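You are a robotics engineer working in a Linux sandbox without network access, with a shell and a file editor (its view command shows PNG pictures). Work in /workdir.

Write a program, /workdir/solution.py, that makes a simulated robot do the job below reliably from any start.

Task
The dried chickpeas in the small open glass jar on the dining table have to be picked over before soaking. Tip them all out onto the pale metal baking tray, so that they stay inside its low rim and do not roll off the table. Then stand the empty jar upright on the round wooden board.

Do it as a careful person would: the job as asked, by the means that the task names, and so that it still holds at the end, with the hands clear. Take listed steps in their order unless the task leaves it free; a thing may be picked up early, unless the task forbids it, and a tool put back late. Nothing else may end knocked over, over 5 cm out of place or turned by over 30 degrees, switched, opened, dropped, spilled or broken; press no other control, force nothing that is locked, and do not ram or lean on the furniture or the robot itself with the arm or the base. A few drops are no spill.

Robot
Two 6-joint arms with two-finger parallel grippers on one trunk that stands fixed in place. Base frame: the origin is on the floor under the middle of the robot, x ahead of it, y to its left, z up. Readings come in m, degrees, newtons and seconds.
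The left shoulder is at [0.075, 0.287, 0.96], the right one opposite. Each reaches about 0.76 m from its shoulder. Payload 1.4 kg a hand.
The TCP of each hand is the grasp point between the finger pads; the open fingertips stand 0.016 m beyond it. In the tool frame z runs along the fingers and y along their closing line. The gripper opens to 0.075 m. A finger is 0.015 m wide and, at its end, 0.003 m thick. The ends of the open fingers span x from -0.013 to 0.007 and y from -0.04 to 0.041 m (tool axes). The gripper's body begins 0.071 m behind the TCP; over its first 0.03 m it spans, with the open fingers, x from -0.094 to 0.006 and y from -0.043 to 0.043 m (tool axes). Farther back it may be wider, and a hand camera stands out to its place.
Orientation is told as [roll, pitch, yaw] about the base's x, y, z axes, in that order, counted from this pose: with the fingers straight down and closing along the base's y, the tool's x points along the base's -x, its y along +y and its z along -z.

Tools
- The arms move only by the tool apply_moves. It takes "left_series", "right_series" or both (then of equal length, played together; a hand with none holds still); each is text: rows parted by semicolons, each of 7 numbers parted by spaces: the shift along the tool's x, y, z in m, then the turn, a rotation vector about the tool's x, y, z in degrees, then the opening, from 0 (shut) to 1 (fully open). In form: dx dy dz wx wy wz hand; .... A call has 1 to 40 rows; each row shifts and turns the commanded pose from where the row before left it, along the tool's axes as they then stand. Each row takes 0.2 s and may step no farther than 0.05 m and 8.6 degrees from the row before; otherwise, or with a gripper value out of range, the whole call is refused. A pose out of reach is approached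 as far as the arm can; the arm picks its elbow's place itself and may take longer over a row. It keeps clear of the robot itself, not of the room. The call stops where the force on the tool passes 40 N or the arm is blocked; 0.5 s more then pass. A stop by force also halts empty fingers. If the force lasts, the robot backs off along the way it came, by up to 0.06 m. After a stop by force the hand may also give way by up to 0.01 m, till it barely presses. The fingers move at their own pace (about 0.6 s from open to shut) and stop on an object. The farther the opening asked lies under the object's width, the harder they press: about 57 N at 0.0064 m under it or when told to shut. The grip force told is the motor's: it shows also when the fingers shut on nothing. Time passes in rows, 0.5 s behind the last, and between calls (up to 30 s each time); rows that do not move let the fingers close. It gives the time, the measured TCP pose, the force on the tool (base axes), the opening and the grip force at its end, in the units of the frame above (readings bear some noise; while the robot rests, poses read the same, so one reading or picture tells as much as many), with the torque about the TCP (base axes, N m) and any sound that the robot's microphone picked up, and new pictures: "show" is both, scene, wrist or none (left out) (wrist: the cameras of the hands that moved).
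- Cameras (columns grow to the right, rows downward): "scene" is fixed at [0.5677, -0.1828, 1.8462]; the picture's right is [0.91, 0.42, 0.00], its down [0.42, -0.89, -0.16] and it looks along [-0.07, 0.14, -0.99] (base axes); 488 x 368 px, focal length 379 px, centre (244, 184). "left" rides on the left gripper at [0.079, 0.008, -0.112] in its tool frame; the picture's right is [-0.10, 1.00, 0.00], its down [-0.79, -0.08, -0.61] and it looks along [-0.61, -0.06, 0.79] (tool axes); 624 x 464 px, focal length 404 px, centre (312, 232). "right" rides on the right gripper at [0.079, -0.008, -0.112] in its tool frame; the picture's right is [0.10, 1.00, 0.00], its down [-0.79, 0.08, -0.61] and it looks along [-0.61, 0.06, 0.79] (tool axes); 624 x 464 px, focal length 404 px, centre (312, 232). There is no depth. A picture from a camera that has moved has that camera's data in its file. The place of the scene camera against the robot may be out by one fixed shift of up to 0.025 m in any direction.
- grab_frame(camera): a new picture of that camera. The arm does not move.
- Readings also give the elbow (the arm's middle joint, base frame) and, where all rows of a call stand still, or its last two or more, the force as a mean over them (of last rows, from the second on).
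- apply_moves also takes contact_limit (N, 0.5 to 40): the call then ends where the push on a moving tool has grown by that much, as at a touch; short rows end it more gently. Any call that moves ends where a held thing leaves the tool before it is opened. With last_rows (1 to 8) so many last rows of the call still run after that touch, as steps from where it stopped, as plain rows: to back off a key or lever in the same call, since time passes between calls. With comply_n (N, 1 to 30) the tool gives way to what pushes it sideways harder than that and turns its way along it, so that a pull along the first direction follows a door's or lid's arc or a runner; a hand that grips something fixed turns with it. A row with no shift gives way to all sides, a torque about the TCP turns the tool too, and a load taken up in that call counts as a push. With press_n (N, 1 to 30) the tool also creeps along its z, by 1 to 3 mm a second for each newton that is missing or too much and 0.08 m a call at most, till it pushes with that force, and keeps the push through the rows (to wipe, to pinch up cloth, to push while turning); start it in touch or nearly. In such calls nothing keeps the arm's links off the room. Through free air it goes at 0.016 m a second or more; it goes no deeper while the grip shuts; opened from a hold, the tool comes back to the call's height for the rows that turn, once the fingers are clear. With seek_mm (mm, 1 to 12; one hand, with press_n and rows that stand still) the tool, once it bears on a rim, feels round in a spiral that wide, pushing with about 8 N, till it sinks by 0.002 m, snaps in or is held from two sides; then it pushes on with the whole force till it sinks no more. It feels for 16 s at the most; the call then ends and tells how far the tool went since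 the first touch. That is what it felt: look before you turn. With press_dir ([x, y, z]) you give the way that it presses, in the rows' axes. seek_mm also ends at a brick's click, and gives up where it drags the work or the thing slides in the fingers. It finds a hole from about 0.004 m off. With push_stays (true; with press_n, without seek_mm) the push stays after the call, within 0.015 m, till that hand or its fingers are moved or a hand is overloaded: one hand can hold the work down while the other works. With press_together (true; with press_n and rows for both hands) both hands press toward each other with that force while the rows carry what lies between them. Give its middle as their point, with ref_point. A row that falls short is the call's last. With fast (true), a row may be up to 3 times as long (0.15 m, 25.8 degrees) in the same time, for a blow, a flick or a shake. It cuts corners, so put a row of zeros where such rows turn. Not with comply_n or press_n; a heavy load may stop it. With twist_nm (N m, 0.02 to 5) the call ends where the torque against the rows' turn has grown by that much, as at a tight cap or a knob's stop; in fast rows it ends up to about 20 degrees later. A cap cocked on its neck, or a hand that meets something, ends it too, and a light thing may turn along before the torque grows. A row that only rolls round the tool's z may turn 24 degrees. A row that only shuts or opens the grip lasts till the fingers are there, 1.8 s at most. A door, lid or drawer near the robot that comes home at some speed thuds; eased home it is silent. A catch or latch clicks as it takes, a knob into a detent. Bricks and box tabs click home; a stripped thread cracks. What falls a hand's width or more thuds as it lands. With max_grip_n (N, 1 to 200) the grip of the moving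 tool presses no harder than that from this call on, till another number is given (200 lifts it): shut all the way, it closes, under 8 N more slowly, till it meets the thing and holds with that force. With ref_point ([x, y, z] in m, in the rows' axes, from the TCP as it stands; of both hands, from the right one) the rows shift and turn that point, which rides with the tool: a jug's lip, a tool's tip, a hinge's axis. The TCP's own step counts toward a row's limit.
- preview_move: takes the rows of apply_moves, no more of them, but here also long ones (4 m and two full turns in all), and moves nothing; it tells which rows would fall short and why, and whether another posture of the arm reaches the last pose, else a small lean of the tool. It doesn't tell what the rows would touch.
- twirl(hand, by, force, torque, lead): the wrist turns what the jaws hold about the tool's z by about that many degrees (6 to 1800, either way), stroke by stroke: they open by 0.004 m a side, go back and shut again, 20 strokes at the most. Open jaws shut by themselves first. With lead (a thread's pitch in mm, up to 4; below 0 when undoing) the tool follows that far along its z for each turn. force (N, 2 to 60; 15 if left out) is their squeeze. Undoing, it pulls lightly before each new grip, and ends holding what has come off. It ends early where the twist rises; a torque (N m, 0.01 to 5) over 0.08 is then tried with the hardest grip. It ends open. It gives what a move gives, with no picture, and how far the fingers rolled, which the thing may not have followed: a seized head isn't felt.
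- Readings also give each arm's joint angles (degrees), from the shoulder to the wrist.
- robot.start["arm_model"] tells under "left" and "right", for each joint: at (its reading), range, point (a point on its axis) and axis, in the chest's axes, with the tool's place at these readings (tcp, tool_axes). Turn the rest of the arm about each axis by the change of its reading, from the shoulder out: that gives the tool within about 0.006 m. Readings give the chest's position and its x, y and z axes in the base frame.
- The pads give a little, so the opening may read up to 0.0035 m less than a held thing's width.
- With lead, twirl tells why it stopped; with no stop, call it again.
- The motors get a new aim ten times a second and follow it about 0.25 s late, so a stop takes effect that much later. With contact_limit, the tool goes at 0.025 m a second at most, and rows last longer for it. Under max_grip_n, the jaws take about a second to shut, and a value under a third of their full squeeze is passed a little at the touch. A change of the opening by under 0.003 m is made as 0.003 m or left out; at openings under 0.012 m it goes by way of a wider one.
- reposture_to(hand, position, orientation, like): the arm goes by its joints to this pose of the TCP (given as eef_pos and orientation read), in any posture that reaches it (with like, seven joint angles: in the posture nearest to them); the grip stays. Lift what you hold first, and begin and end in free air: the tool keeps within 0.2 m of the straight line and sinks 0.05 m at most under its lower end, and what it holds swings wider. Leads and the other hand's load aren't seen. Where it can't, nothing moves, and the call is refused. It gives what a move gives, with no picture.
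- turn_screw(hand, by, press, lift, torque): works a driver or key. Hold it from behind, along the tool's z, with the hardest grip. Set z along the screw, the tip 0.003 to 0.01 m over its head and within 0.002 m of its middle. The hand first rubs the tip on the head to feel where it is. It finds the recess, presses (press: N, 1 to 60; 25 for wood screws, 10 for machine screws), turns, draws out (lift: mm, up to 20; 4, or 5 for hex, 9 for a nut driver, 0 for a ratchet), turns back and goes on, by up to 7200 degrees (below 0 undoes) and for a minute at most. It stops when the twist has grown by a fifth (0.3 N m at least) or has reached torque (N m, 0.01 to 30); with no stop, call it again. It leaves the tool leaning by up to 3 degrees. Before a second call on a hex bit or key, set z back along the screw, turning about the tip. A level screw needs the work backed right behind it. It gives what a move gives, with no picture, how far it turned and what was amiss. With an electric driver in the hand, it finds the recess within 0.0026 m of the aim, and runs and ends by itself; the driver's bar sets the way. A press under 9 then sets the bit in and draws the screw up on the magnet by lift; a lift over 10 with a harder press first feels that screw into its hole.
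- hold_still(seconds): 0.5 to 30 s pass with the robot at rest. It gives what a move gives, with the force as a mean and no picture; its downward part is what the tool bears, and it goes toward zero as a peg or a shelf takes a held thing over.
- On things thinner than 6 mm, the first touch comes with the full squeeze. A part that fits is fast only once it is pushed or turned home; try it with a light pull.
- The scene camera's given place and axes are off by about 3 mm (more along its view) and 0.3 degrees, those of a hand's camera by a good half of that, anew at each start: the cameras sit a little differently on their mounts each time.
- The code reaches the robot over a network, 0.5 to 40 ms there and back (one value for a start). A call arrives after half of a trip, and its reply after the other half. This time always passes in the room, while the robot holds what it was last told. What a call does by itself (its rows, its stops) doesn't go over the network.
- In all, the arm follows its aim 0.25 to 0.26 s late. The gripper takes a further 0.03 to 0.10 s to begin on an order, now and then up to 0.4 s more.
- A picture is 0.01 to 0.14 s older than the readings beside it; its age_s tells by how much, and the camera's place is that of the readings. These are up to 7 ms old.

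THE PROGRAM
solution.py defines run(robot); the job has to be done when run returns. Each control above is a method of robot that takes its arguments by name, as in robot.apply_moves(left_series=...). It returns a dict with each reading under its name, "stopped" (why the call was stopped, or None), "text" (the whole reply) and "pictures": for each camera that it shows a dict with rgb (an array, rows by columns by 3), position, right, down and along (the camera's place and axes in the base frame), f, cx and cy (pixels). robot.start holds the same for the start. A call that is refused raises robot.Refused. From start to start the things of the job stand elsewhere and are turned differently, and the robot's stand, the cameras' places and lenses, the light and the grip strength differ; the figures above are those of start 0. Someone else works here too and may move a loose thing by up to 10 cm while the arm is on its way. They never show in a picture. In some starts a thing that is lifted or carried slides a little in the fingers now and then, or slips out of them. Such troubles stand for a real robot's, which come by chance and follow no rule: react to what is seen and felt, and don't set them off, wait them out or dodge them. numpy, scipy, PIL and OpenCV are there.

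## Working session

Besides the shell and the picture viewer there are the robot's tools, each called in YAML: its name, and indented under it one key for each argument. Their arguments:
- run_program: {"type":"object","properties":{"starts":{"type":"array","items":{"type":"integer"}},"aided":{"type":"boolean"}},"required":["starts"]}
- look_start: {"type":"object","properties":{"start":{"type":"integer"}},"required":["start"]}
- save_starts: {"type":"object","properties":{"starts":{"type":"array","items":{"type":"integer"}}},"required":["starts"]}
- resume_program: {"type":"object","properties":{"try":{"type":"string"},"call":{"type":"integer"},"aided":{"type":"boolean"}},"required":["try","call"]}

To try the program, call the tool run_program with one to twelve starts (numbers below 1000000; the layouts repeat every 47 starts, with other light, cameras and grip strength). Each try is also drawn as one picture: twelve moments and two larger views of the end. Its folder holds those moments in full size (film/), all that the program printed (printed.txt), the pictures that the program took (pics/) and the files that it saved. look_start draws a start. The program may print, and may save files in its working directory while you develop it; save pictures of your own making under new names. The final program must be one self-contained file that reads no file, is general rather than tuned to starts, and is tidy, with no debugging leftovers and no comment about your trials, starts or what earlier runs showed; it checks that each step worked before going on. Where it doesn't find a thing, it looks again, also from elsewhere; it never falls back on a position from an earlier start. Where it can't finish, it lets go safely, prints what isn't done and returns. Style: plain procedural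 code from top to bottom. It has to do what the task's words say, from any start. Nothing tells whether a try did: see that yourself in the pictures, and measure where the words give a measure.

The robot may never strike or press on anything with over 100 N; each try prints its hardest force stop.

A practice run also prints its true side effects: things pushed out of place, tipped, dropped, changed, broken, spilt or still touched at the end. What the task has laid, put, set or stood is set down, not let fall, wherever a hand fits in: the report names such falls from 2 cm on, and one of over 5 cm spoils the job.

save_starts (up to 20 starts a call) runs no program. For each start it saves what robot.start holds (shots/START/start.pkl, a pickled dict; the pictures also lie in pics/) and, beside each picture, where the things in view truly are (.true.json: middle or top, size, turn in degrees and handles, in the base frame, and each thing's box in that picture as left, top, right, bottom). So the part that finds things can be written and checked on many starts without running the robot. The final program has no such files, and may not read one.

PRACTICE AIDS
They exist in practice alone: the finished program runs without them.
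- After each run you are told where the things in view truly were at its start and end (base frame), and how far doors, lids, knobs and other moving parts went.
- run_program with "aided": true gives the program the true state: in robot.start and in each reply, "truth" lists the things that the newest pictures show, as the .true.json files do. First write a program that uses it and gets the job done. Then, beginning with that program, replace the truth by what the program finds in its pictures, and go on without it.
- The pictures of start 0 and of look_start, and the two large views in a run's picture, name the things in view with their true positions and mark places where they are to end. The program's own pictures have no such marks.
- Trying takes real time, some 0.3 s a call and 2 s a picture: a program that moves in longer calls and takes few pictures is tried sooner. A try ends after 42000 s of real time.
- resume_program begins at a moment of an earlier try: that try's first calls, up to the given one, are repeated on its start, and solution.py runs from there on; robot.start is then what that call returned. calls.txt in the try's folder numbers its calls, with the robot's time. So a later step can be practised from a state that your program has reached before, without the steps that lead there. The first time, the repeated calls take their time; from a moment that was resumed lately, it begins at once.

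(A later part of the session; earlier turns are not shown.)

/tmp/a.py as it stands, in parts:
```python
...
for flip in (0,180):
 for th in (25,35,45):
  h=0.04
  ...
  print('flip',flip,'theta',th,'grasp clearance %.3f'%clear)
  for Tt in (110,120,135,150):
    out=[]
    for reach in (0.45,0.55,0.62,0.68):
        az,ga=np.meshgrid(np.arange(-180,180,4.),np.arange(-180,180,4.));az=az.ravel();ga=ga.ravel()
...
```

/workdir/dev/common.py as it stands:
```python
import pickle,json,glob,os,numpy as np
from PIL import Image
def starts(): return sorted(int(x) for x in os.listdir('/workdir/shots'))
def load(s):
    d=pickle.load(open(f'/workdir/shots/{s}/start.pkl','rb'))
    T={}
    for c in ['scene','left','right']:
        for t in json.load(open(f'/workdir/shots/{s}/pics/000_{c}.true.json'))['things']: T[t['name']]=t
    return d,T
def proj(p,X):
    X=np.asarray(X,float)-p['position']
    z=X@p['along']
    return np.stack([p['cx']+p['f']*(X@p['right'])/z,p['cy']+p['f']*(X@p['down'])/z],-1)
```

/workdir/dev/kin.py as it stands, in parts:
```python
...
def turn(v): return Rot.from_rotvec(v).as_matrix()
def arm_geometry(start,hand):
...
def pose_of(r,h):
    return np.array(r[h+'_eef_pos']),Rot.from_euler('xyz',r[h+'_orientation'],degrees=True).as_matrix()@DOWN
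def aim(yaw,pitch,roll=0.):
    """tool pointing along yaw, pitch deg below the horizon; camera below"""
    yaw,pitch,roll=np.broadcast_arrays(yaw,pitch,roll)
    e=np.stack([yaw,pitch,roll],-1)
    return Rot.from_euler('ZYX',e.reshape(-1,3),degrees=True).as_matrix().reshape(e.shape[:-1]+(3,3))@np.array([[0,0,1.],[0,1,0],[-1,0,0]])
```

```bash
cd /workdir; cat > dev/lib.py <<'E'
import pickle
np.set_printoptions(precision=4,suppress=True,linewidth=170)
LOG=[]
def rows_for(p0,R0,poses,grip):
    rows=[]
    for p,R in poses:
        rv=Rot.from_matrix(R0.T@R).as_rotvec(); d=p-p0
        n=max(1,int(np.ceil(max(np.linalg.norm(d)/0.04,np.degrees(np.linalg.norm(rv))/8.0))))
        for k in range(n):
            Rk=R0@turn(rv*k/n)
            rows.append(np.r_[Rk.T@d/n,np.degrees(rv)/n,grip])
        p0,R0=p,R
    return rows
def text(rows): return '; '.join(' '.join('%.5f'%v for v in r) for r in rows)
def play(robot,S,h,poses,grip=None,hold=0,**kw):
    if grip is not None: S[h]['grip']=grip
    rows=rows_for(S[h]['p'],S[h]['R'],poses,S[h]['grip'])+[np.r_[np.zeros(6),S[h]['grip']]]*hold
    show=kw.pop('show','none')
    for i in range(0,len(rows),40):
        r=robot.apply_moves(**{h+'_series':text(rows[i:i+40])},show=show if i+40>=len(rows) else 'none',**kw)
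        if r['stopped']: print('STOP',r['stopped']); break
    if poses: S[h]['p'],S[h]['R']=poses[-1]
    p,R=pose_of(r,h)
    print('t %.1f'%r['clock'],h,'at',p,'err mm',np.round((p-S[h]['p'])*1000,1),'deg',np.round(np.degrees(Rot.from_matrix(R@S[h]['R'].T).as_rotvec()),1),'w',r[h+'_gripper_width'],'gf',r[h+'_gripper_force'],'F',r[h+'_ft_force'],'q',r[h+'_joint angles'])
    S['r']=r; LOG.append(r)
    return r
def init(robot):
    S={'r':robot.start}; LOG.append(robot.start)
    for h in('left','right'):
        p,R=pose_of(robot.start,h); S[h]=dict(p=p,R=R,grip=1.,A=arm_geometry(robot.start,h))
    return S
def truth(r,name):
    t=r['truth']
    if isinstance(t,dict): t=t.get('things',t)
    return [x for x in t if name in x['name']][0]
def line(p0,R0,p1,R1,n):
    rv=Rot.from_matrix(R0.T@R1).as_rotvec()
    return [(p0+(p1-p0)*k/n,R0@turn(rv*k/n)) for k in range(1,n+1)]
def save(): pickle.dump(LOG,open('log.pkl','wb'))
E
cat > dev/e1.py <<'E'
def run(robot):
    S=init(robot); h='right'
    print(robot.start['truth'])
    j=np.array(truth(robot.start,'jar')['centre']); j[2]=0.755
    A=S[h]['A']; d=j[:2]-A['base']; yaw=np.degrees(np.arctan2(d[1],d[0]))
    R=aim(yaw,80)
    r=play(robot,S,h,[(j+[0,0,.2],R)],show='both'); print(r['text'])
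    play(robot,S,h,[],hold=2); play(robot,S,h,[],hold=2)
    for z in (0.14,0.11):
        play(robot,S,h,[(j+[0,0,z],R)],show='wrist')
    for z in (0.100,0.095,0.09,0.085,0.08):
        play(robot,S,h,[(j+[0,0,z],R)],show='wrist')
        play(robot,S,h,[],grip=0.4,hold=3,max_grip_n=10,show='wrist')
        play(robot,S,h,[],grip=1,hold=3)
    play(robot,S,h,[(j+[0,0,.15],R)],show='wrist')
    R=aim(yaw,30); u=np.array([np.cos(np.radians(yaw)),np.sin(np.radians(yaw)),0])
    play(robot,S,h,[(j+[0,0,.15]-u*.08,R),(j+[0,0,.07]-u*.08,R)],show='both')
    play(robot,S,h,[(j+[0,0,.06]-u*.06,R)],show='both')
    save()
E
cat > dev/mk.sh <<'E'
#!/bin/bash
cd /workdir; cat dev/kin.py dev/lib.py "$@" > solution.py
E
chmod +x dev/mk.sh; dev/mk.sh dev/e1.py
```

```text
(no output)
```

run_program:
  starts: [7]
  aided: true

```text
start 7: the program ran to its end; ended at 33 s after 23 calls; force stops 0; side effects: none; picture: runs/004_start7/film.png
truly, at the start (base frame, m): jelly jar middle [0.443, -0.059, 0.8], turned 79.0 degrees; baking tray middle [0.707, -0.113, 0.764], turned 45.0 degrees; round serving board middle [0.474, 0.233, 0.763], turned 45.0 degrees
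truly, at the end (base frame, m): jelly jar middle [0.442, -0.058, 0.8], turned 78.0 degrees; baking tray middle [0.707, -0.113, 0.764], turned 45.0 degrees; round serving board middle [0.474, 0.233, 0.763], turned 45.0 degrees
4.7, 90.0, -0.2]
t 11.7 right at [ 0.444  -0.0596  0.8567] err mm [ 1.  -0.6  6.7] deg [ 0.5 -0.8  0.1] w 0.0749 gf 0.0 F [0.9, -0.4, 1.0] q [32.1, 44.0, 0.0, 71.0, 54.1, 90.0, -0.2]
t 14.0 right at [ 0.4439 -0.0595  0.8563] err mm [ 0.9 -0.5  6.3] deg [ 0.4 -0.8  0.1] w 0.0554 gf 8.1 F [-1.7, -1.7, 1.4] q [32.1, 44.0, 0.0, 70.9, 54.1, 90.0, -0.2]
t 15.3 right at [ 0.444  -0.0597  0.8563] err mm [ 1.  -0.7  6.3] deg [ 0.4 -0.8  0.1] w 0.0744 gf 0.0 F [-1.7, -0.3, 0.8] q [32.1, 44.1, 0.0, 70.9, 54.1, 90.0, -0.2]
t 16.0 right at [ 0.4448 -0.0589  0.8516] err mm [1.8 0.1 6.6] deg [ 0.3 -0.7  0.1] w 0.0744 gf 0.1 F [-2.6, -0.4, 1.4] q [32.1, 44.6, 0.0, 71.0, 53.6, 90.0, -0.2]
t 18.8 right at [ 0.4447 -0.0592  0.8505] err mm [ 1.7 -0.2  5.5] deg [ 0.3 -0.6  0.1] w 0.0554 gf 11.3 F [-2.3, -1.8, 2.3] q [32.1, 44.8, 0.0, 71.0, 53.5, 90.0, -0.2]
t 20.1 right at [ 0.4446 -0.0591  0.8505] err mm [ 1.6 -0.1  5.5] deg [ 0.3 -0.6  0.1] w 0.0749 gf 0.1 F [-3.6, -1.6, -0.4] q [32.1, 44.8, 0.0, 71.0, 53.5, 90.0, -0.2]
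t 20.8 right at [ 0.4455 -0.0584  0.8474] err mm [2.5 0.6 7.4] deg [ 0.3 -0.7  0.1] w 0.0749 gf 0.1 F [0.7, -1.0, 1.8] q [32.1, 45.1, 0.0, 71.2, 52.9, 90.0, -0.2]
t 23.4 right at [ 0.4449 -0.0589  0.8454] err mm [1.9 0.1 5.4] deg [ 0.3 -0.6  0.1] w 0.0557 gf 8.3 F [-4.1, -1.6, 0.7] q [32.1, 45.1, 0.0, 71.6, 52.6, 90.0, -0.2]
t 24.7 right at [ 0.4447 -0.0587  0.8454] err mm [1.7 0.3 5.4] deg [ 0.3 -0.6  0.1] w 0.0746 gf 0.0 F [-0.4, -0.5, 0.2] q [32.1, 45.1, 0.0, 71.6, 52.6, 90.1, -0.2]
t 25.4 right at [ 0.4455 -0.0583  0.8418] err mm [2.5 0.7 6.8] deg [ 0.3 -0.7  0.1] w 0.0746 gf 0.1 F [-2.2, -1.3, 1.6] q [32.1, 45.5, 0.0, 71.8, 52.0, 90.1, -0.2]
t 27.5 right at [ 0.4447 -0.0588  0.8407] err mm [1.7 0.2 5.7] deg [ 0.2 -0.6  0.2] w 0.0598 gf 6.6 F [-2.4, -2.3, 0.2] q [32.1, 45.5, 0.0, 72.0, 51.9, 90.1, -0.2]
t 28.9 right at [ 0.4446 -0.0587  0.8407] err mm [1.6 0.3 5.7] deg [ 0.2 -0.6  0.2] w 0.0749 gf 0.0 F [-0.8, -0.5, 0.6] q [32.2, 45.5, 0.0, 72.1, 51.9, 90.1, -0.2]
t 29.8 right at [ 0.4417 -0.0615  0.8954] err mm [-1.3 -2.5 -9.6] deg [-0.7  1.   0.2] w 0.0749 gf 0.1 F [-5.1, -3.8, -3.3] q [32.1, 44.4, 0.0, 61.3, 65.5, 90.0, -0.3]
t 32.3 right at [ 0.3773 -0.1015  0.8278] err mm [2.  0.1 2.8] deg [ 0.2 -0.2 -0.3] w 0.0749 gf 0.2 F [0.6, -0.5, 4.5] q [32.0, 14.4, 0.0, 155.6, -50.3, 90.0, 0.1]
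t 33.1 right at [ 0.3902 -0.092   0.8134] err mm [-2.  -1.  -1.6] deg [-0.3  0.5 -0.1] w 0.0749 gf 0.0 F [-2.4, -2.7, 4.3] q [32.2, 20.3, 0.0, 151.5, -51.2, 90.1, 0.1]
```

```bash
cd /workdir; ls runs/004_start7 runs/004_start7/pics | head -60 | tr '\n' ' '; head -c 3500 runs/004_start7/printed.txt; cat > dev/mont.py <<'E'
import sys
from PIL import Image, ImageDraw
out=sys.argv[1]; cols=int(sys.argv[2]); sc=float(sys.argv[3]); fs=sys.argv[4:]
w,h=int(624*sc),int(464*sc)
W=Image.new('RGB',(cols*w,-(-len(fs)//cols)*h))
for i,f in enumerate(fs):
    im=Image.open(f).convert('RGB').resize((w,h),Image.LANCZOS); ImageDraw.Draw(im).text((3,3),'/'.join(f.split('/')[-3::2])[-34:],fill=(0,255,255)); W.paste(im,(i%cols*w,i//cols*h))
W.save(out)
E
```

```text
runs/004_start7: calls.txt film film.png log.pkl pics printed.txt solution.py  runs/004_start7/pics: 000_left.json 000_left.png 000_right.json 000_right.png 000_scene.json 000_scene.png 001_right.json 001_right.png 001_scene.json 001_scene.png 004_right.json 004_right.png 005_right.json 005_right.png 006_right.json 006_right.png 007_right.json 007_right.png 010_right.json 010_right.png 011_right.json 011_right.png 014_right.json 014_right.png 015_right.json 015_right.png 017_right.json 017_right.png 019_right.json 019_right.png 021_right.json 021_right.png 022_right.json 022_right.png 025_right.json 025_right.png 026_right.json 026_right.png 026_scene.json 026_scene.png 027_right.json 027_right.png 027_scene.json 027_scene.png [{'name': 'jelly jar', 'centre': [0.443, -0.059, 0.8], 'size': [0.072, 0.072, 0.09], 'yaw': 79.0, 'tilt': 0, 'foot_top_z': [0.755, 0.845]}, {'name': 'baking tray', 'centre': [0.707, -0.113, 0.764], 'size': [0.39, 0.27, 0.018], 'yaw': 45.0, 'tilt': 0, 'foot_top_z': [0.755, 0.773]}, {'name': 'round serving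 board', 'centre': [0.474, 0.233, 0.763], 'size': [0.29, 0.29, 0.016], 'yaw': 45.0, 'tilt': 0, 'foot_top_z': [0.755, 0.771]}]
t 2.9 right at [ 0.4409 -0.0609  0.9578] err mm [-2.1 -1.9  2.8] deg [0.4 0.1 0.4] w 0.0749 gf 0.1 F [-8.9, -7.0, -4.1] q [32.0, 44.4, 0.0, 47.2, 78.4, 89.5, -0.4]
clock: 2.9
left_eef_pos: [0.252, 0.1029, 1.0248]
left_orientation: [-0.7, 0.1, -0.2]
left_ft_force: [-0.4, -0.4, 0.1]
left_torque: [0.01, -0.04, -0.02]
left_gripper_width: 0.0749
left_gripper_force: 0.1
left_joint angles: [39.6, 8.2, 0.0, 85.6, 85.9, 89.4, 39.4]
left_elbow: [0.104, 0.263, 1.221]
right_eef_pos: [0.4409, -0.0609, 0.9578]
right_orientation: [0.4, -10.1, 32.5]
right_ft_force: [-8.9, -7.0, -4.1]
right_torque: [0.05, -0.05, 0.04]
right_gripper_width: 0.0749
right_gripper_force: 0.1
right_joint angles: [32.0, 44.4, 0.0, 47.2, 78.4, 89.5, -0.4]
right_elbow: [0.2332, -0.1911, 1.1489]
right joints allow a turn about the tool's z of: [120.0, -120.0]
chest position: [-0.0, -0.0, 0.9601]
chest axes: [[1.0, 0.0, 0.0], [0.0, 1.0, 0.0], [0.0, 0.0, 1.0]]
t 3.9 right at [ 0.4409 -0.0607  0.9579] err mm [-2.1 -1.7  2.9] deg [0.4 0.1 0.4] w 0.0749 gf 0.1 F [-5.4, -3.8, -1.7] q [32.0, 44.4, 0.0, 47.2, 78.4, 89.5, -0.5]
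t 4.8 right at [ 0.4409 -0.0606  0.9579] err mm [-2.1 -1.6  2.9] deg [0.4 0.1 0.4] w 0.0749 gf 0.0 F [-5.8, -3.5, -1.8] q [32.0, 44.4, 0.0, 47.1, 78.4, 89.5, -0.5]
t 5.8 right at [ 0.4425 -0.0608  0.8938] err mm [-0.5 -1.8 -1.2] deg [0.2 0.5 0.2] w 0.0749 gf 0.1 F [8.4, 5.1, 2.8] q [31.9, 43.7, 0.0, 63.0, 63.6, 89.5, -0.4]
t 6.5 right at [ 0.4435 -0.0579  0.8715] err mm [0.5 1.1 6.5] deg [ 0.7 -0.3  0.4] w 0.0749 gf 0.1 F [-2.1, -1.2, 1.6] q [32.1, 43.7, 0.0, 68.0, 57.6, 89.5, -0.3]
t 7.3 right at [ 0.4422 -0.0592  0.8616] err mm [-0.8 -0.2  6.6] deg [ 0.5 -0.1  0.3] w 0.0749 gf 0.0 F [0.6, -1.0, 1.3] q [32.1, 44.0, 0.0, 69.8, 55.8, 89.5, -0.3]
t 9.6 right at [ 0.4422 -0.061   0.8584] err mm [-0.8 -2.   3.4] deg [ 0.2 -0.3  0.1] w 0.0554 gf 8.4 F [-2.2, -1.1, -0.5] q [32.0, 44.0, 0.0, 70.6, 55.2, 89.9, -0.2]
t 10.9 right at [ 0.4422 -0.0604  0.857 ] err mm [-0.8 -1.4  2. ] deg [ 0.2 -0.3  0.1] w 0.0749 gf 0.0 F [0.5, -0.2, -0.3] q [32.1, 44.0, 0.0, 70.9, 54.7, 90.0, -0.2]
t 11.7 right at [ 0.444  -0.0596  0.8567] err mm [ 1.  -0.6  6.7] deg [ 0.5 -0.8  0.1] w 0.0749 gf 0.0 F [0.9, -0.4, 1.0] q [32.1, 44.0, 0.0, 71.0, 54.1, 90.0, -0.2]
t 14.0 right at [ 0.4439 -0.0595  0.8563] err mm [ 0.9 -0.5  6.3] deg [ 0.4 -0.8  0.1] w 0.0554 gf 8.1 F [-1.7, -1.7, 1.4] q [32.1, 44.0, 0.0, 70.9, 54.1, 90.0, -0.2]
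t 15.3 right at [ 0.444  -0.0597  0.8563] err mm [ 1.  -0.7  6.3] deg [ 0.4 -0.8  0.1] w 0.0744 gf 0.0 F [-1.7, -0.3, 0.8] q [32.1, 44.1, 0.0, 70.9, 54.1, 90.0, -0.2]
t 16.0 right at [ 0.4448 -0.0589  0.8516] err mm [1.8 0.1 6.6] deg [ 0.3 -0.7  0.1] w 0.0744 gf 0.1 F [-2.6, -0.4, 1.4] q [32.1, 44.6, 0.0, 71.0, 53.6, 90.0, -0.2]
t 18.8 right at [ 0.4447 -0.0592  0.8505] err mm [ 1.7 -0.2  5.5] deg [ 0.3 -0.6  0.1] w 0.0554 gf 11.3 F [-2.3, -1.8, 2.3] q [32.1, 44.8, 0.0, 71.0, 53.5, 90.0, -0.2]
t 20.1 right at [ 0.4446 -0.0591  0.8505] err mm [ 1.6 -0.1  5.5] deg [ 0.3 -0.6  0.1] w 0.0749 gf 0.1 F [-3.6, -1.6, -0.4] q [32.1, 44.8, 0.0, 71.0, 53.5, 9
```

```bash
cd /workdir; P=runs/004_start7/pics; python3 dev/mont.py /tmp/m.png 3 1 $P/001_right.png $P/005_right.png $P/015_right.png $P/022_right.png $P/026_right.png $P/027_right.png; cat runs/004_start7/calls.txt | cut -c1-120 | head -12
```

```text
1 2.9 s apply_moves
2 3.9 s apply_moves
3 4.8 s apply_moves
4 5.8 s apply_moves
5 6.5 s apply_moves
6 7.3 s apply_moves
7 9.6 s apply_moves
8 10.9 s apply_moves
9 11.7 s apply_moves
10 14.0 s apply_moves
11 15.3 s apply_moves
12 16.0 s apply_moves
```

View /tmp/m.png

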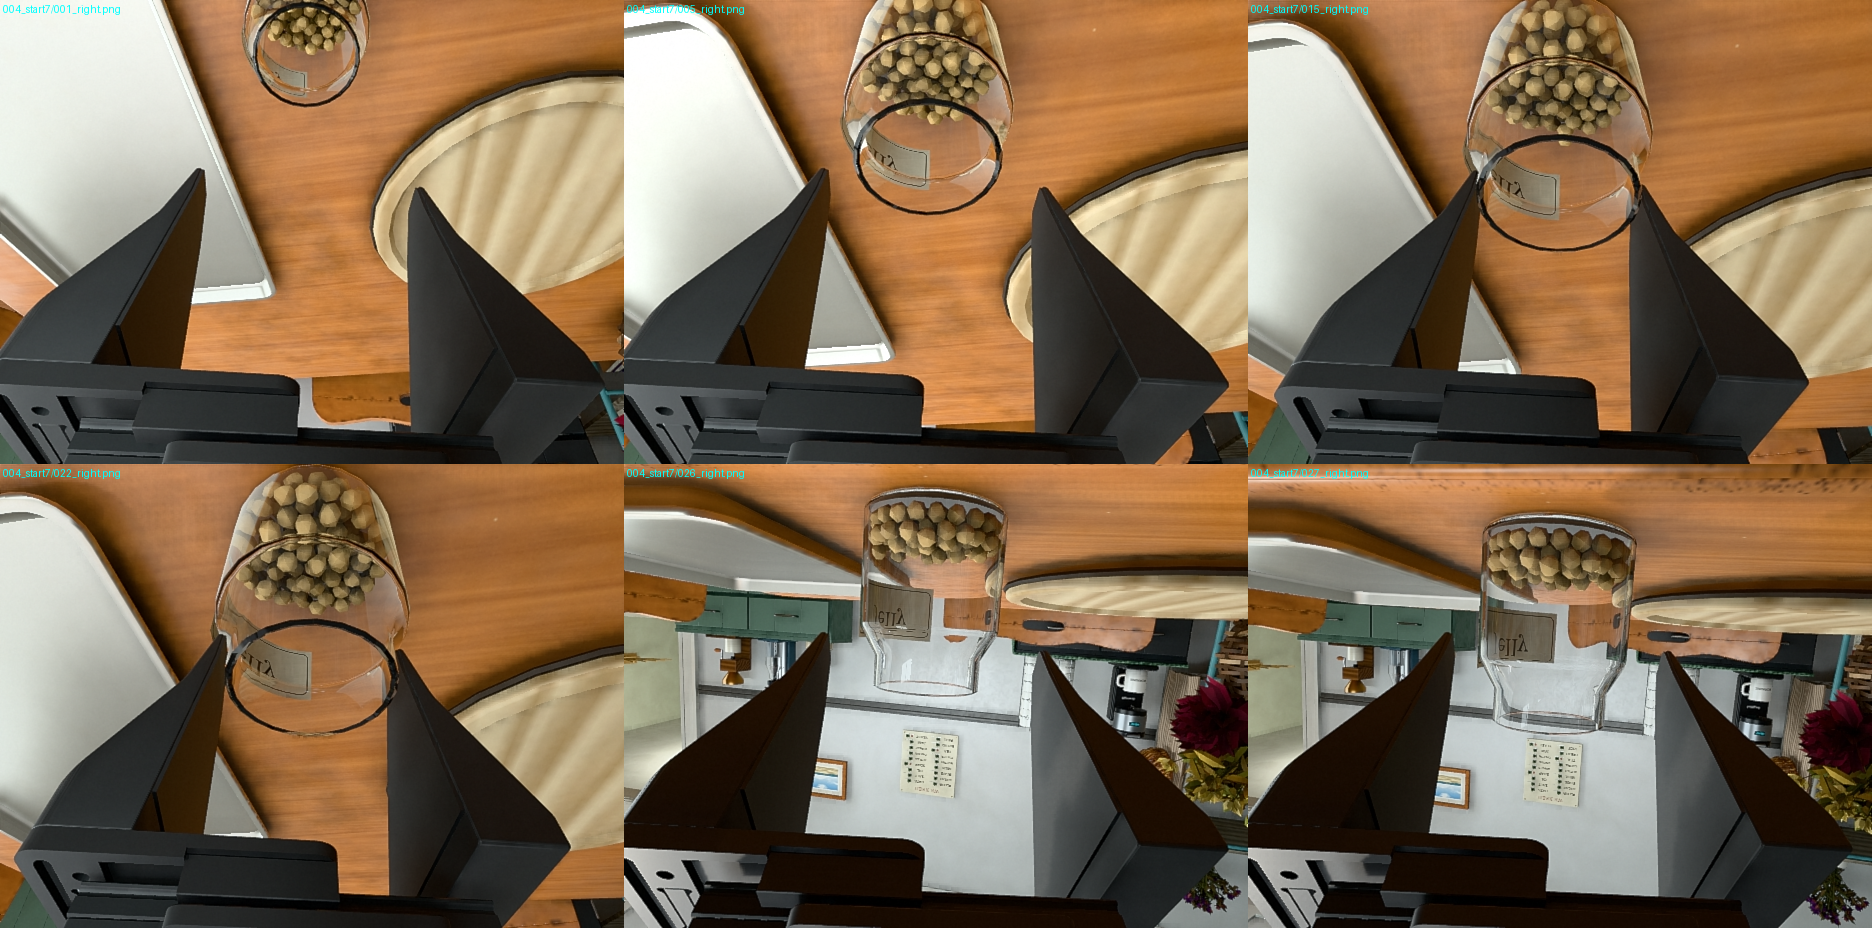

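```bash
cd /workdir; sed -i 's/for th in (25,35,45):/for th in (10,15,20,28):/; s/h=0.04$/h=0.083/; s/for Tt in (110,120,135,150)/for Tt in (100,120,135,145)/; s/for reach in (0.45,0.55,0.62,0.68)/for reach in (0.45,0.58,0.62,0.66)/' /tmp/a.py; python3 /tmp/a.py; python3 -c "
from PIL import Image
im=Image.open('runs/004_start7/pics/027_right.png').crop((190,20,430,300)).rotate(180).resize((960,1120),Image.LANCZOS); im.save('/tmp/m.png')"
```

```text
flip 0 theta 10 grasp clearance 0.007
   T 100 0.45: drop 0.010 az -120 ga  -12 q456  15  75  112 | 0.58: drop 0.010 az -116 ga  -12 q456  39  75  110 | 0.62: drop 0.011 az -112 ga  -16 q456  47  75  107 | 0.66: drop 0.018 az -116 ga  -28 q456  29  82  113
   T 120 0.45: drop 0.010 az -120 ga   -8 q456   6  53  109 | 0.58: drop 0.010 az -116 ga   -8 q456  31  53  109 | 0.62: drop 0.010 az -116 ga   -8 q456  44  53  111 | 0.66: drop 0.020 az -112 ga  -20 q456  34  57  113
   T 135 0.45: drop 0.031 az -124 ga    0 q456   7  36  109 | 0.58: drop 0.031 az -120 ga    0 q456  32  36  111 | 0.62: drop 0.040 az -112 ga  -12 q456  29  38  113 | 0.66: drop 0.101 az -164 ga  -88 q456 -71 167  108
   T 145 0.45: drop 0.050 az -124 ga    0 q456   0  26  111 | 0.58: drop 0.050 az -116 ga    0 q456  38  25  106 | 0.62: drop 0.058 az -108 ga  -12 q456  32  27  113 | 0.66: drop 0.112 az -152 ga  -96 q456 -79 159  111
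flip 0 theta 15 grasp clearance 0.017
   T 100 0.45: drop 0.010 az -120 ga  -12 q456  11  70  111 | 0.58: drop 0.010 az -116 ga  -12 q456  35  69  109 | 0.62: drop 0.010 az -116 ga  -12 q456  50  70  110 | 0.66: drop 0.016 az -116 ga  -24 q456  35  75  112
   T 120 0.45: drop 0.010 az -124 ga    0 q456  12  46  109 | 0.58: drop 0.010 az -120 ga    0 q456  39  46  110 | 0.62: drop 0.017 az -116 ga   -8 q456  40  48  111 | 0.66: drop 0.033 az -108 ga  -24 q456  28  51  111
   T 135 0.45: drop 0.039 az -124 ga    0 q456   4  31  110 | 0.58: drop 0.039 az -120 ga    0 q456  28  32  113 | 0.62: drop 0.042 az -116 ga   -4 q456  39  32  113 | 0.66: drop 0.102 az -168 ga  -84 q456 -73 164  110
   T 145 0.45: drop 0.058 az -100 ga    0 q456  83  24   53 | 0.58: drop 0.058 az -116 ga    0 q456  32  21  109 | 0.62: drop 0.073 az  -96 ga  -24 q456  25  21  113 | 0.66: drop 0.114 az -156 ga  -92 q456 -82 156  110
flip 0 theta 20 grasp clearance 0.028
   T 100 0.45: drop 0.010 az -120 ga  -12 q456   7  65  110 | 0.58: drop 0.010 az -120 ga  -12 q456  28  66  113 | 0.62: drop 0.010 az -116 ga  -12 q456  45  65  109 | 0.66: drop 0.016 az -116 ga  -24 q456  31  69  111
   T 120 0.45: drop 0.019 az  -96 ga    0 q456  65  42   67 | 0.58: drop 0.019 az -120 ga    0 q456  36  42  111 | 0.62: drop 0.026 az -116 ga   -8 q456  36  43  112 | 0.66: drop 0.042 az -108 ga  -24 q456  26  46  112
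   T 135 0.45: drop 0.047 az -124 ga    0 q456   0  26  113 | 0.58: drop 0.047 az -116 ga    0 q456  37  26  107 | 0.62: drop 0.053 az -112 ga   -8 q456  34  27  113 | 0.66: drop 0.100 az -180 ga  -76 q456 -69 169  111
   T 145 0.45: drop 0.065 az -112 ga    0 q456  44  15   78 | 0.58: drop 0.065 az -112 ga    0 q456  50  15  100 | 0.62: -                                     | 0.66: drop 0.114 az -164 ga  -84 q456 -82 155  113
flip 0 theta 28 grasp clearance 0.046
   T 100 0.45: drop 0.010 az -124 ga  -12 q456  -2  58  113 | 0.58: drop 0.010 az -120 ga  -12 q456  21  58  113 | 0.62: drop 0.010 az -116 ga  -12 q456  38  56  109 | 0.66: drop 0.020 az -116 ga  -24 q456  26  61  111
   T 120 0.45: drop 0.033 az -108 ga    0 q456  44  32   81 | 0.58: drop 0.033 az -120 ga    0 q456  29  34  113 | 0.62: drop 0.044 az -112 ga  -12 q456  30  35  111 | 0.66: drop 0.064 az -100 ga  -36 q456   8  36  112
   T 135 0.45: drop 0.059 az -120 ga    0 q456   3  17  108 | 0.58: drop 0.059 az -116 ga    0 q456  26  18  113 | 0.62: -                                     | 0.66: drop 0.104 az  176 ga  -72 q456 -76 163  109
   T 145 0.45: drop 0.075 az -116 ga    0 q456  14   7   99 | 0.58: drop 0.075 az -112 ga    0 q456  29   7  113 | 0.62: -                                     | 0.66: -                                    
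flip 180 theta 10 grasp clearance -0.000
   T 100 0.45: drop 0.010 az -180 ga  -16 q456  28 107    3 | 0.58: drop 0.010 az -160 ga  -16 q456  50  99  -17 | 0.62: drop 0.014 az -128 ga  -24 q456  39  91  -48 | 0.66: drop 0.017 az -108 ga  -32 q456  35  83  -67
   T 120 0.45: drop 0.010 az -180 ga  -16 q456  -8 110    3 | 0.58: drop 0.010 az -180 ga  -16 q456  10 109    1 | 0.62: drop 0.010 az -180 ga  -16 q456  20 108    1 | 0.66: drop 0.010 az -168 ga  -16 q456  28  99   -9
   T 135 0.45: drop 0.010 az -180 ga  -16 q456 -39 112    2 | 0.58: drop 0.010 az -180 ga  -16 q456 -20 110    0 | 0.62: drop 0.010 az -180 ga  -16 q456 -13 110    0 | 0.66: drop 0.010 az -180 ga  -16 q456  -5 109    0
   T 145 0.45: drop 0.032 az -156 ga    0 q456 -49  58  -16 | 0.58: drop 0.032 az -156 ga    0 q456 -31  61  -14 | 0.62: drop 0.032 az -156 ga    0 q456 -25  61  -14 | 0.66: drop 0.032 az -156 ga    0 q456 -17  62  -14
flip 180 theta 15 grasp clearance 0.006
   T 100 0.45: drop 0.010 az -180 ga  -16 q456  19 108    1 | 0.58: drop 0.010 az -180 ga  -16 q456  49 107    0 | 0.62: drop 0.011 az  104 ga   20 q456  47 109   73 | 0.66: drop 0.017 az  -96 ga  -32 q456  35  69  -80
   T 120 0.45: drop 0.010 az -180 ga  -20 q456 -17 115    1 | 0.58: drop 0.010 az -180 ga  -20 q456   0 114    0 | 0.62: drop 0.010 az -180 ga  -20 q456   9 113    0 | 0.66: drop 0.010 az -180 ga  -20 q456  22 113    0
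   T 135 0.45: drop 0.018 az -172 ga    0 q456 -48  80   -5 | 0.58: drop 0.018 az -172 ga    0 q456 -30  80   -5 | 0.62: drop 0.018 az -172 ga    0 q456 -23  81   -5 | 0.66: drop 0.018 az -172 ga    0 q456 -15  81   -5
   T 145 0.45: drop 0.043 az -156 ga    0 q456 -58  56  -14 | 0.58: drop 0.043 az -156 ga    0 q456 -40  59  -12 | 0.62: drop 0.043 az -156 ga    0 q456 -33  60  -11 | 0.66: drop 0.043 az -156 ga    0 q456 -26  60  -11
flip 180 theta 20 grasp clearance 0.013
   T 100 0.45: drop 0.010 az -180 ga  -16 q456  10 108    0 | 0.58: drop 0.010 az -180 ga  -16 q456  34 107   -1 | 0.62: drop 0.010 az -160 ga  -16 q456  39  95  -20 | 0.66: drop 0.016 az  112 ga   28 q456  33 106   65
   T 120 0.45: drop 0.010 az -180 ga  -20 q456 -28 116    0 | 0.58: drop 0.010 az -180 ga  -20 q456  -9 114   -2 | 0.62: drop 0.010 az -180 ga  -20 q456  -2 113   -2 | 0.66: drop 0.010 az -180 ga  -20 q456   8 113   -3
   T 135 0.45: drop 0.029 az -172 ga    0 q456 -57  79   -5 | 0.58: drop 0.029 az -172 ga    0 q456 -38  80   -4 | 0.62: drop 0.029 az -172 ga    0 q456 -31  80   -4 | 0.66: drop 0.029 az -172 ga    0 q456 -23  80   -4
   T 145 0.45: drop 0.054 az -156 ga    0 q456 -67  54  -11 | 0.58: drop 0.054 az -156 ga    0 q456 -48  58   -9 | 0.62: drop 0.054 az -156 ga    0 q456 -42  58   -9 | 0.66: drop 0.054 az -156 ga    0 q456 -34  59   -9
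flip 180 theta 28 grasp clearance 0.026
   T 100 0.45: drop 0.010 az -180 ga  -16 q456  -4 108   -2 | 0.58: drop 0.010 az -180 ga  -16 q456  15 107   -3 | 0.62: drop 0.010 az -180 ga  -16 q456  26 107   -3 | 0.66: drop 0.011 az  132 ga   20 q456  30 104   46
   T 120 0.45: drop 0.011 az -148 ga    0 q456 -30  54  -26 | 0.58: drop 0.011 az -148 ga    0 q456 -13  56  -23 | 0.62: drop 0.011 az -148 ga    0 q456  -5  57  -23 | 0.66: drop 0.011 az -148 ga    0 q456   3  57  -23
   T 135 0.45: drop 0.047 az -176 ga    0 q456 -71  84   -1 | 0.58: drop 0.047 az -176 ga    0 q456 -51  84   -1 | 0.62: drop 0.047 az -176 ga    0 q456 -44  84   -1 | 0.66: drop 0.047 az -176 ga    0 q456 -37  84   -1
   T 145 0.45: drop 0.070 az -156 ga    0 q456 -83  52   -5 | 0.58: drop 0.070 az -156 ga    0 q456 -62  56   -4 | 0.62: drop 0.070 az -156 ga    0 q456 -56  57   -4 | 0.66: drop 0.070 az -156 ga    0 q456 -48  57   -4
```

View /tmp/m.png

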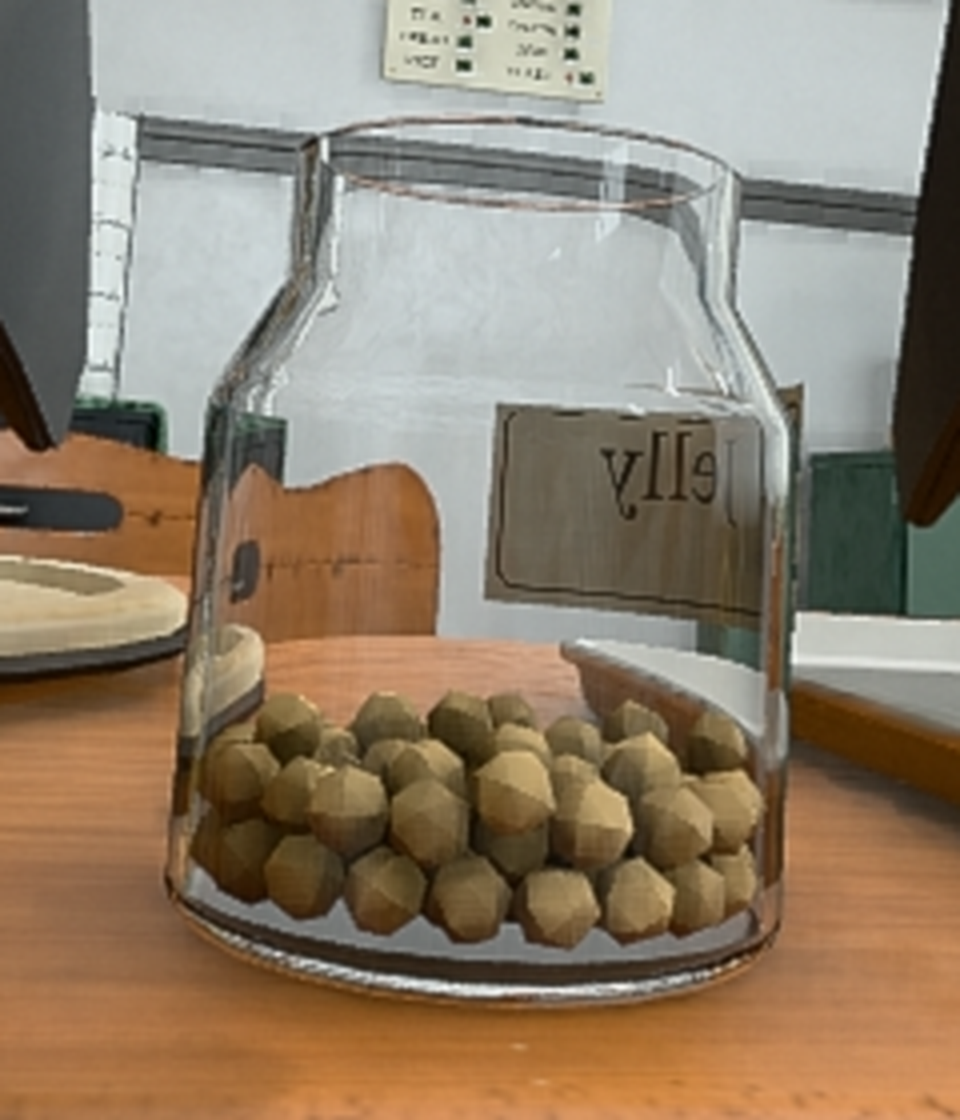

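```bash
cd /workdir; cat > dev/plan.py <<'E'
HP=[(x,y,.016) for x in(-.013,.007) for y in(-.035,.035)]+[(x,y,-.058) for x in(-.03,.006) for y in(-.062,.062)]+[(-.094,y,z) for y in(-.05,0,.05) for z in(-.06,-.075)]+[(x,y,-.1) for x in(-.094,.006) for y in(-.043,.043)]
HP+=[(.079+a,b,-.112+c) for a in(-.012,.015) for b in(-.018,.018) for c in(-.015,.012)]
HP+=[(-.044+.035*np.cos(a),.035*np.sin(a),z) for a in np.arange(8)*np.pi/4 for z in(-.12,-.2)]
HP=np.array(HP)
def plan_pour(A,Rg,pg,spot,q0,Tmax=145,clear=.012):
    az,ga=np.meshgrid(np.arange(-180,180,5.),np.arange(-180,180,5.));az=az.ravel();ga=ga.ravel()
    layers=[]
    for T in np.arange(40,Tmax+1,7.5):
        Rj=Rot.from_euler('ZYZ',np.stack([az,0*az+T,-ga],1),degrees=True).as_matrix()
        c,s=np.cos(np.radians(ga)),np.sin(np.radians(ga))
        lip=np.stack([.028*c,.028*s,0*c+.09],1)
        R=Rj@Rg; p=np.einsum('nij,nj->ni',Rj,pg-lip)
        low=(R[:,2]@HP.T+p[:,2:]).min(1)
        t=np.radians(T); jl=min(0,-.008*np.sin(t)-.03*np.cos(t),-.008*np.sin(t)-.09*np.cos(t))
        drop=np.maximum(-np.minimum(low,jl),0)+clear+max(0,(85-T))*.0008
        p=p+spot;p[:,2]+=drop
        if T<90:
            u=(spot[:2]-A['base']);u/=np.linalg.norm(u); p[:,:2]-=u*(90-T)*.0015
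        q,sl=ik(A,p,R); k=np.nonzero(sl>4)[0]
        layers.append((T,p[k],R[k],q[k],drop[k],az[k],ga[k]))
    cost=np.zeros(1);prev=q0[None];back=[]
    for i,(T,p,R,q,drop,_,_) in enumerate(layers):
        D=((q**2).sum(1)[:,None]+(prev**2).sum(1)[None]-2*q@prev.T)/(1e4 if i==0 else 1e3)+cost
        b=D.argmin(1);back.append(b);cost=D.min(1)+drop*(100 if T>85 else 10);prev=q
    i=cost.argmin();out=[]
    for L,b in zip(layers[::-1],back[::-1]):
        out.append([L[0]]+[x[i] for x in L[1:]]);i=b[i]
    return out[::-1]
E
cat > dev/e2.py <<'E'
def fkj(A,q):
    s=A['sign'];q=np.radians(q);yaw=q[0]*s[0];pitch=q[1]+q[2]+q[3]-np.pi/2
    f=q[1]+q[2]-A['bend']
    r=A['sh'][0]+A['upper']*np.sin(q[1])+A['fore']*np.sin(f)+A['link']*np.cos(pitch)
    z=A['sh'][1]+A['upper']*np.cos(q[1])+A['fore']*np.cos(f)-A['link']*np.sin(pitch)
    R=Rot.from_euler('ZYZX',[0,0,0]) if False else turn([0,0,yaw])@turn([0,pitch,0])@turn([0,0,s[1]*(q[4]-np.pi/2)])@turn([s[2]*q[5],0,0])@aim(0,0)
    return np.r_[A['base']+r*np.array([np.cos(yaw),np.sin(yaw)]),z]-R@A['wrist'],R
def jpath(S,h,p,R,step=6):
    A=S[h]['A'];q0=ik(A,S[h]['p'],S[h]['R'])[0];q1=ik(A,p,R)[0]
    n=int(np.abs(q1-q0).max()/step)+1
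    return [fkj(A,q0+(q1-q0)*k/n) for k in range(1,n+1)]
def run(robot):
    S=init(robot); h='right'
    j=np.array(truth(robot.start,'jar')['centre']); j[2]=0.755
    tray=np.array(truth(robot.start,'tray')['centre']); tray[2]=.758
    A=S[h]['A']; d=j[:2]-A['base']; yaw=np.degrees(np.arctan2(d[1],d[0]))
    L=S['left']['A']; play(robot,S,'left',jpath(S,'left',np.array([.2,.52,1.03]),aim(60,85)))
    th=28;H=.085
    yaws=np.arange(-180,180,2.);Rs=aim(yaws,th,180.)
    q,sl=ik(A,j+[0,0,H],Rs); sl=np.minimum(sl,ik(A,j+[0,0,H+.06],Rs)[1]); sl[yaws>yaw]=-9; i=sl.argmax(); print('yaw',yaws[i],sl[i],q[i])
    R=Rs[i]; u=R[:,2]*[1,1,0];u/=np.linalg.norm(u)
    play(robot,S,h,jpath(S,h,j+[0,0,H+.1],R),show='both')
    play(robot,S,h,[(j+[0,0,H+.04],R)],show='wrist')
    goal=j+[0,0,H]
    r=play(robot,S,h,[(goal,R)])
    for k in range(2): r=play(robot,S,h,[(S[h]['p']+goal-pose_of(r,h)[0],R)],show='wrist' if k else 'none')
    r=play(robot,S,h,[],grip=0,hold=4,show='both')
    p,Rm=pose_of(r,h); Rg=aim(0,th,180.); pg=np.array([0,0,H])
    r=play(robot,S,h,[(S[h]['p']+[0,0,.07],R)],show='wrist')
    u=(tray[:2]-A['base']);spot=tray.copy();spot[:2]=A['base']+u/np.linalg.norm(u)*min(.65,np.linalg.norm(u)+.02)
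    P=plan_pour(A,Rg,pg,spot,ik(A,S[h]['p'],S[h]['R'])[0])
    for x in P: print(x[0],x[1],x[3].round(),'drop %.3f'%x[4],x[5:])
    play(robot,S,h,jpath(S,h,P[0][1],P[0][2]),show='both')
    for x in P[1:]:
        print('T',x[0]); play(robot,S,h,line(S[h]['p'],S[h]['R'],x[1],x[2],2 if x[0]<85 else 5),show='both' if x[0]>90 else 'none')
    play(robot,S,h,[],hold=8,show='both')
    play(robot,S,h,[(x[1]+[0,0,.03],x[2]) for x in P[::-1]],show='both')
    play(robot,S,h,jpath(S,h,goal+[0,0,.06],R),show='both')
    play(robot,S,h,[(goal,R)]);play(robot,S,h,[],grip=1,hold=3);play(robot,S,h,[(goal+[0,0,.1],R)],show='both')
    save()
E
sed -i "s/R=Rot.from_euler('ZYZX',\[0,0,0\]) if False else /R=/" dev/e2.py
sed -i "s/,'F',r\[h+'_ft_force'\],'q',r\[h+'_joint angles'\])/,'F',r[h+'_ft_force'],r.get('sound',''))/" dev/lib.py
dev/mk.sh dev/plan.py dev/e2.py; cat > /tmp/b.py <<'E'
import sys; sys.path.insert(0,'/workdir/dev'); sys.path.insert(0,'/workdir')
from common import *; from solution import *
import time
d,T=load(7)
for h in ('left','right'):
    A=arm_geometry(d,h);q=np.array([20,30,80,-20,50,70.]);print(ik(A,*fkj(A,q)))
t=time.time()
P=plan_pour(A,aim(0,28,180.),np.array([0,0,.085]),np.array([.684,-.12,.758]),np.array([50,50,80,20,150,-100.]))
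print(time.time()-t)
for x in P: print(x[0],x[1],x[3].round(),'drop %.3f'%x[4],*x[5:])
E
python3 /tmp/b.py
```

```text
(array([ 20.,  30.,  80., -20.,  50.,  70.]), np.float64(48.0))
(array([ 20.,  30.,  80., -20.,  50.,  70.]), np.float64(48.0))
0.20115065574645996
40.0 [ 0.6183 -0.117   0.8943] [ 31.  53.  67.  27. 126. -91.] drop 0.122 -105.0 -55.0
47.5 [ 0.6267 -0.1154  0.884 ] [ 29.  52.  68.  26. 117. -90.] drop 0.109 -100.0 -50.0
55.0 [ 0.6388 -0.1151  0.8722] [ 28.  55.  64.  25. 115. -83.] drop 0.094 -105.0 -50.0
62.5 [ 0.6503 -0.1151  0.8592] [ 27.  58.  61.  22. 113. -76.] drop 0.079 -110.0 -50.0
70.0 [ 0.6601 -0.1149  0.8449] [ 25.  61.  58.  23. 106. -70.] drop 0.062 -110.0 -45.0
77.5 [ 0.6697 -0.1149  0.8295] [ 23.  63.  54.  23.  99. -65.] drop 0.045 -110.0 -40.0
85.0 [ 0.6793 -0.1151  0.8133] [ 20.  66.  51.  22.  91. -61.] drop 0.028 -110.0 -35.0
92.5 [ 0.6853 -0.1165  0.8049] [ 18.  67.  50.  21.  83. -57.] drop 0.019 -110.0 -30.0
100.0 [ 0.684  -0.1199  0.8011] [ 15.  66.  54.  18.  74. -53.] drop 0.015 -110.0 -25.0
107.5 [ 0.6828 -0.1234  0.7982] [ 12.  66.  56.  14.  65. -49.] drop 0.012 -110.0 -20.0
115.0 [ 0.6809 -0.1266  0.7975] [  9.  68.  53.  15.  55. -42.] drop 0.012 -115.0 -10.0
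122.5 [ 0.6786 -0.1294  0.8026] [  7.  70.  52.  12.  46. -34.] drop 0.018 -120.0 0.0
130.0 [ 0.678  -0.1328  0.8197] [  4.  69.  54.   6.  36. -34.] drop 0.037 -115.0 0.0
137.5 [ 0.6781 -0.1362  0.836 ] [  2.  71.  53.   1.  26. -31.] drop 0.055 -110.0 0.0
145.0 [ 0.6788 -0.1394  0.8511] [  1.  74.  50. -10.  17. -24.] drop 0.073 -105.0 0.0
```

run_program:
  starts: [7]
  aided: true

```text
start 7: the program ran to its end; ended at 52 s after 29 calls; force stops 0; side effects: none; picture: runs/005_start7/film.png
truly, at the start (base frame, m): jelly jar middle [0.443, -0.059, 0.8], turned 79.0 degrees; baking tray middle [0.707, -0.113, 0.764], turned 45.0 degrees; round serving board middle [0.474, 0.233, 0.763], turned 45.0 degrees
truly, at the end (base frame, m): jelly jar middle [0.445, -0.059, 0.8], turned 69.0 degrees; baking tray middle [0.707, -0.113, 0.764], turned 45.0 degrees; round serving board middle [0.474, 0.233, 0.763], turned 45.0 degrees; wicker flower vase middle [0.471, 0.618, 0.919], turned 45.0 degrees
.1] 
T 55.0
t 21.2 right at [ 0.6278 -0.1158  0.8498] err mm [ -9.7  -1.6 -22.4] deg [-1.8  3.4  0.5] w 0.0552 gf 58.6 F [-1.4, -0.4, -2.7] 
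T 62.5
t 22.1 right at [ 0.6405 -0.1159  0.8503] err mm [-8.8 -1.7 -8.9] deg [-1.2  2.5  0.4] w 0.0554 gf 58.9 F [-10.2, -4.7, -1.6] 
T 70.0
t 23.0 right at [ 0.65   -0.1161  0.8332] err mm [-10.5  -1.7 -11.7] deg [-1.5  3.   0.6] w 0.0552 gf 59.0 F [-5.6, -1.0, -1.0] 
T 77.5
t 23.9 right at [ 0.66   -0.1167  0.818 ] err mm [-10.2  -2.3 -11.5] deg [-1.5  2.7  0.3] w 0.0552 gf 58.7 F [-8.7, -2.4, -1.1] 
T 85.0
t 25.4 right at [ 0.6698 -0.1166  0.803 ] err mm [-10.   -2.  -10.3] deg [-1.2  2.6  0.1] w 0.0552 gf 58.7 F [-9.3, -2.8, -1.1] 
T 92.5
t 27.0 right at [ 0.6738 -0.1191  0.7931] err mm [-11.9  -3.1 -11.8] deg [-1.5  2.8  0.3] w 0.0552 gf 58.7 F [-15.4, -5.9, 0.6] 
T 100.0
t 28.5 right at [ 0.6774 -0.1213  0.789 ] err mm [ -7.1  -1.8 -12.1] deg [-1.6  1.9 -0.2] w 0.0552 gf 58.8 F [3.6, 0.7, -0.5] 
T 107.5
t 30.0 right at [ 0.6767 -0.1249  0.7861] err mm [ -6.5  -1.9 -12.1] deg [-1.5  2.  -0.2] w 0.0554 gf 59.1 F [1.0, 0.8, -0.5] 
T 115.0
t 31.6 right at [ 0.6726 -0.1294  0.7854] err mm [ -8.8  -3.3 -12.1] deg [-1.8  2.3 -0.5] w 0.0552 gf 58.3 F [-1.8, 1.3, -0.5] 
T 122.5
t 33.2 right at [ 0.6717 -0.1309  0.7941] err mm [-7.3 -2.  -8.5] deg [-1.6  2.1 -0.6] w 0.0552 gf 58.5 F [-8.4, -0.9, 1.3] 
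T 130.0
t 34.7 right at [ 0.6679 -0.1322  0.8126] err mm [-10.6   0.2  -7.1] deg [-0.2  6.  -2. ] w 0.0552 gf 58.4 F [-4.3, 1.4, 5.0] 
T 137.5
t 36.3 right at [ 0.6762 -0.1349  0.8295] err mm [-2.3  0.8 -6.5] deg [-0.7  1.5 -1.2] w 0.0552 gf 58.7 F [-1.0, 0.0, 0.9] 
T 145.0
t 37.8 right at [ 0.6773 -0.1381  0.8462] err mm [-1.9  0.8 -4.9] deg [-0.4  1.9 -0.9] w 0.0552 gf 58.3 F [-10.6, 0.2, 1.6] 
t 39.9 right at [ 0.6774 -0.1382  0.8464] err mm [-1.8  0.7 -4.7] deg [-0.5  1.8 -1. ] w 0.0552 gf 58.1 F [-6.7, 0.0, 0.1] 
t 46.3 right at [ 0.6156 -0.1199  0.9088] err mm [ -5.2  -2.7 -15.5] deg [0.2 2.5 0.2] w 0.0545 gf 53.2 F [-4.3, -4.4, -2.5] 
t 48.8 right at [ 0.4415 -0.0596  0.8853] err mm [ -1.5  -0.6 -14.7] deg [ 0.7  2.4 -0.3] w 0.0538 gf 50.0 F [3.8, 8.0, -4.5] 
t 49.7 right at [ 0.4426 -0.0568  0.8494] err mm [-0.4  2.2  9.4] deg [0.4 0.3 0.2] w 0.0538 gf 50.3 F [-1.2, -4.0, 4.8] 
t 51.0 right at [ 0.4432 -0.0568  0.8448] err mm [0.2 2.2 4.8] deg [ 0.4 -0.1 -0. ] w 0.0749 gf 0.0 F [1.1, -0.5, 1.5] 
t 52.2 right at [ 0.4425 -0.0593  0.933 ] err mm [-0.5 -0.3 -7. ] deg [-0.6  0.7  0. ] w 0.0749 gf 0.0 F [0.8, 0.3, -1.8]
```

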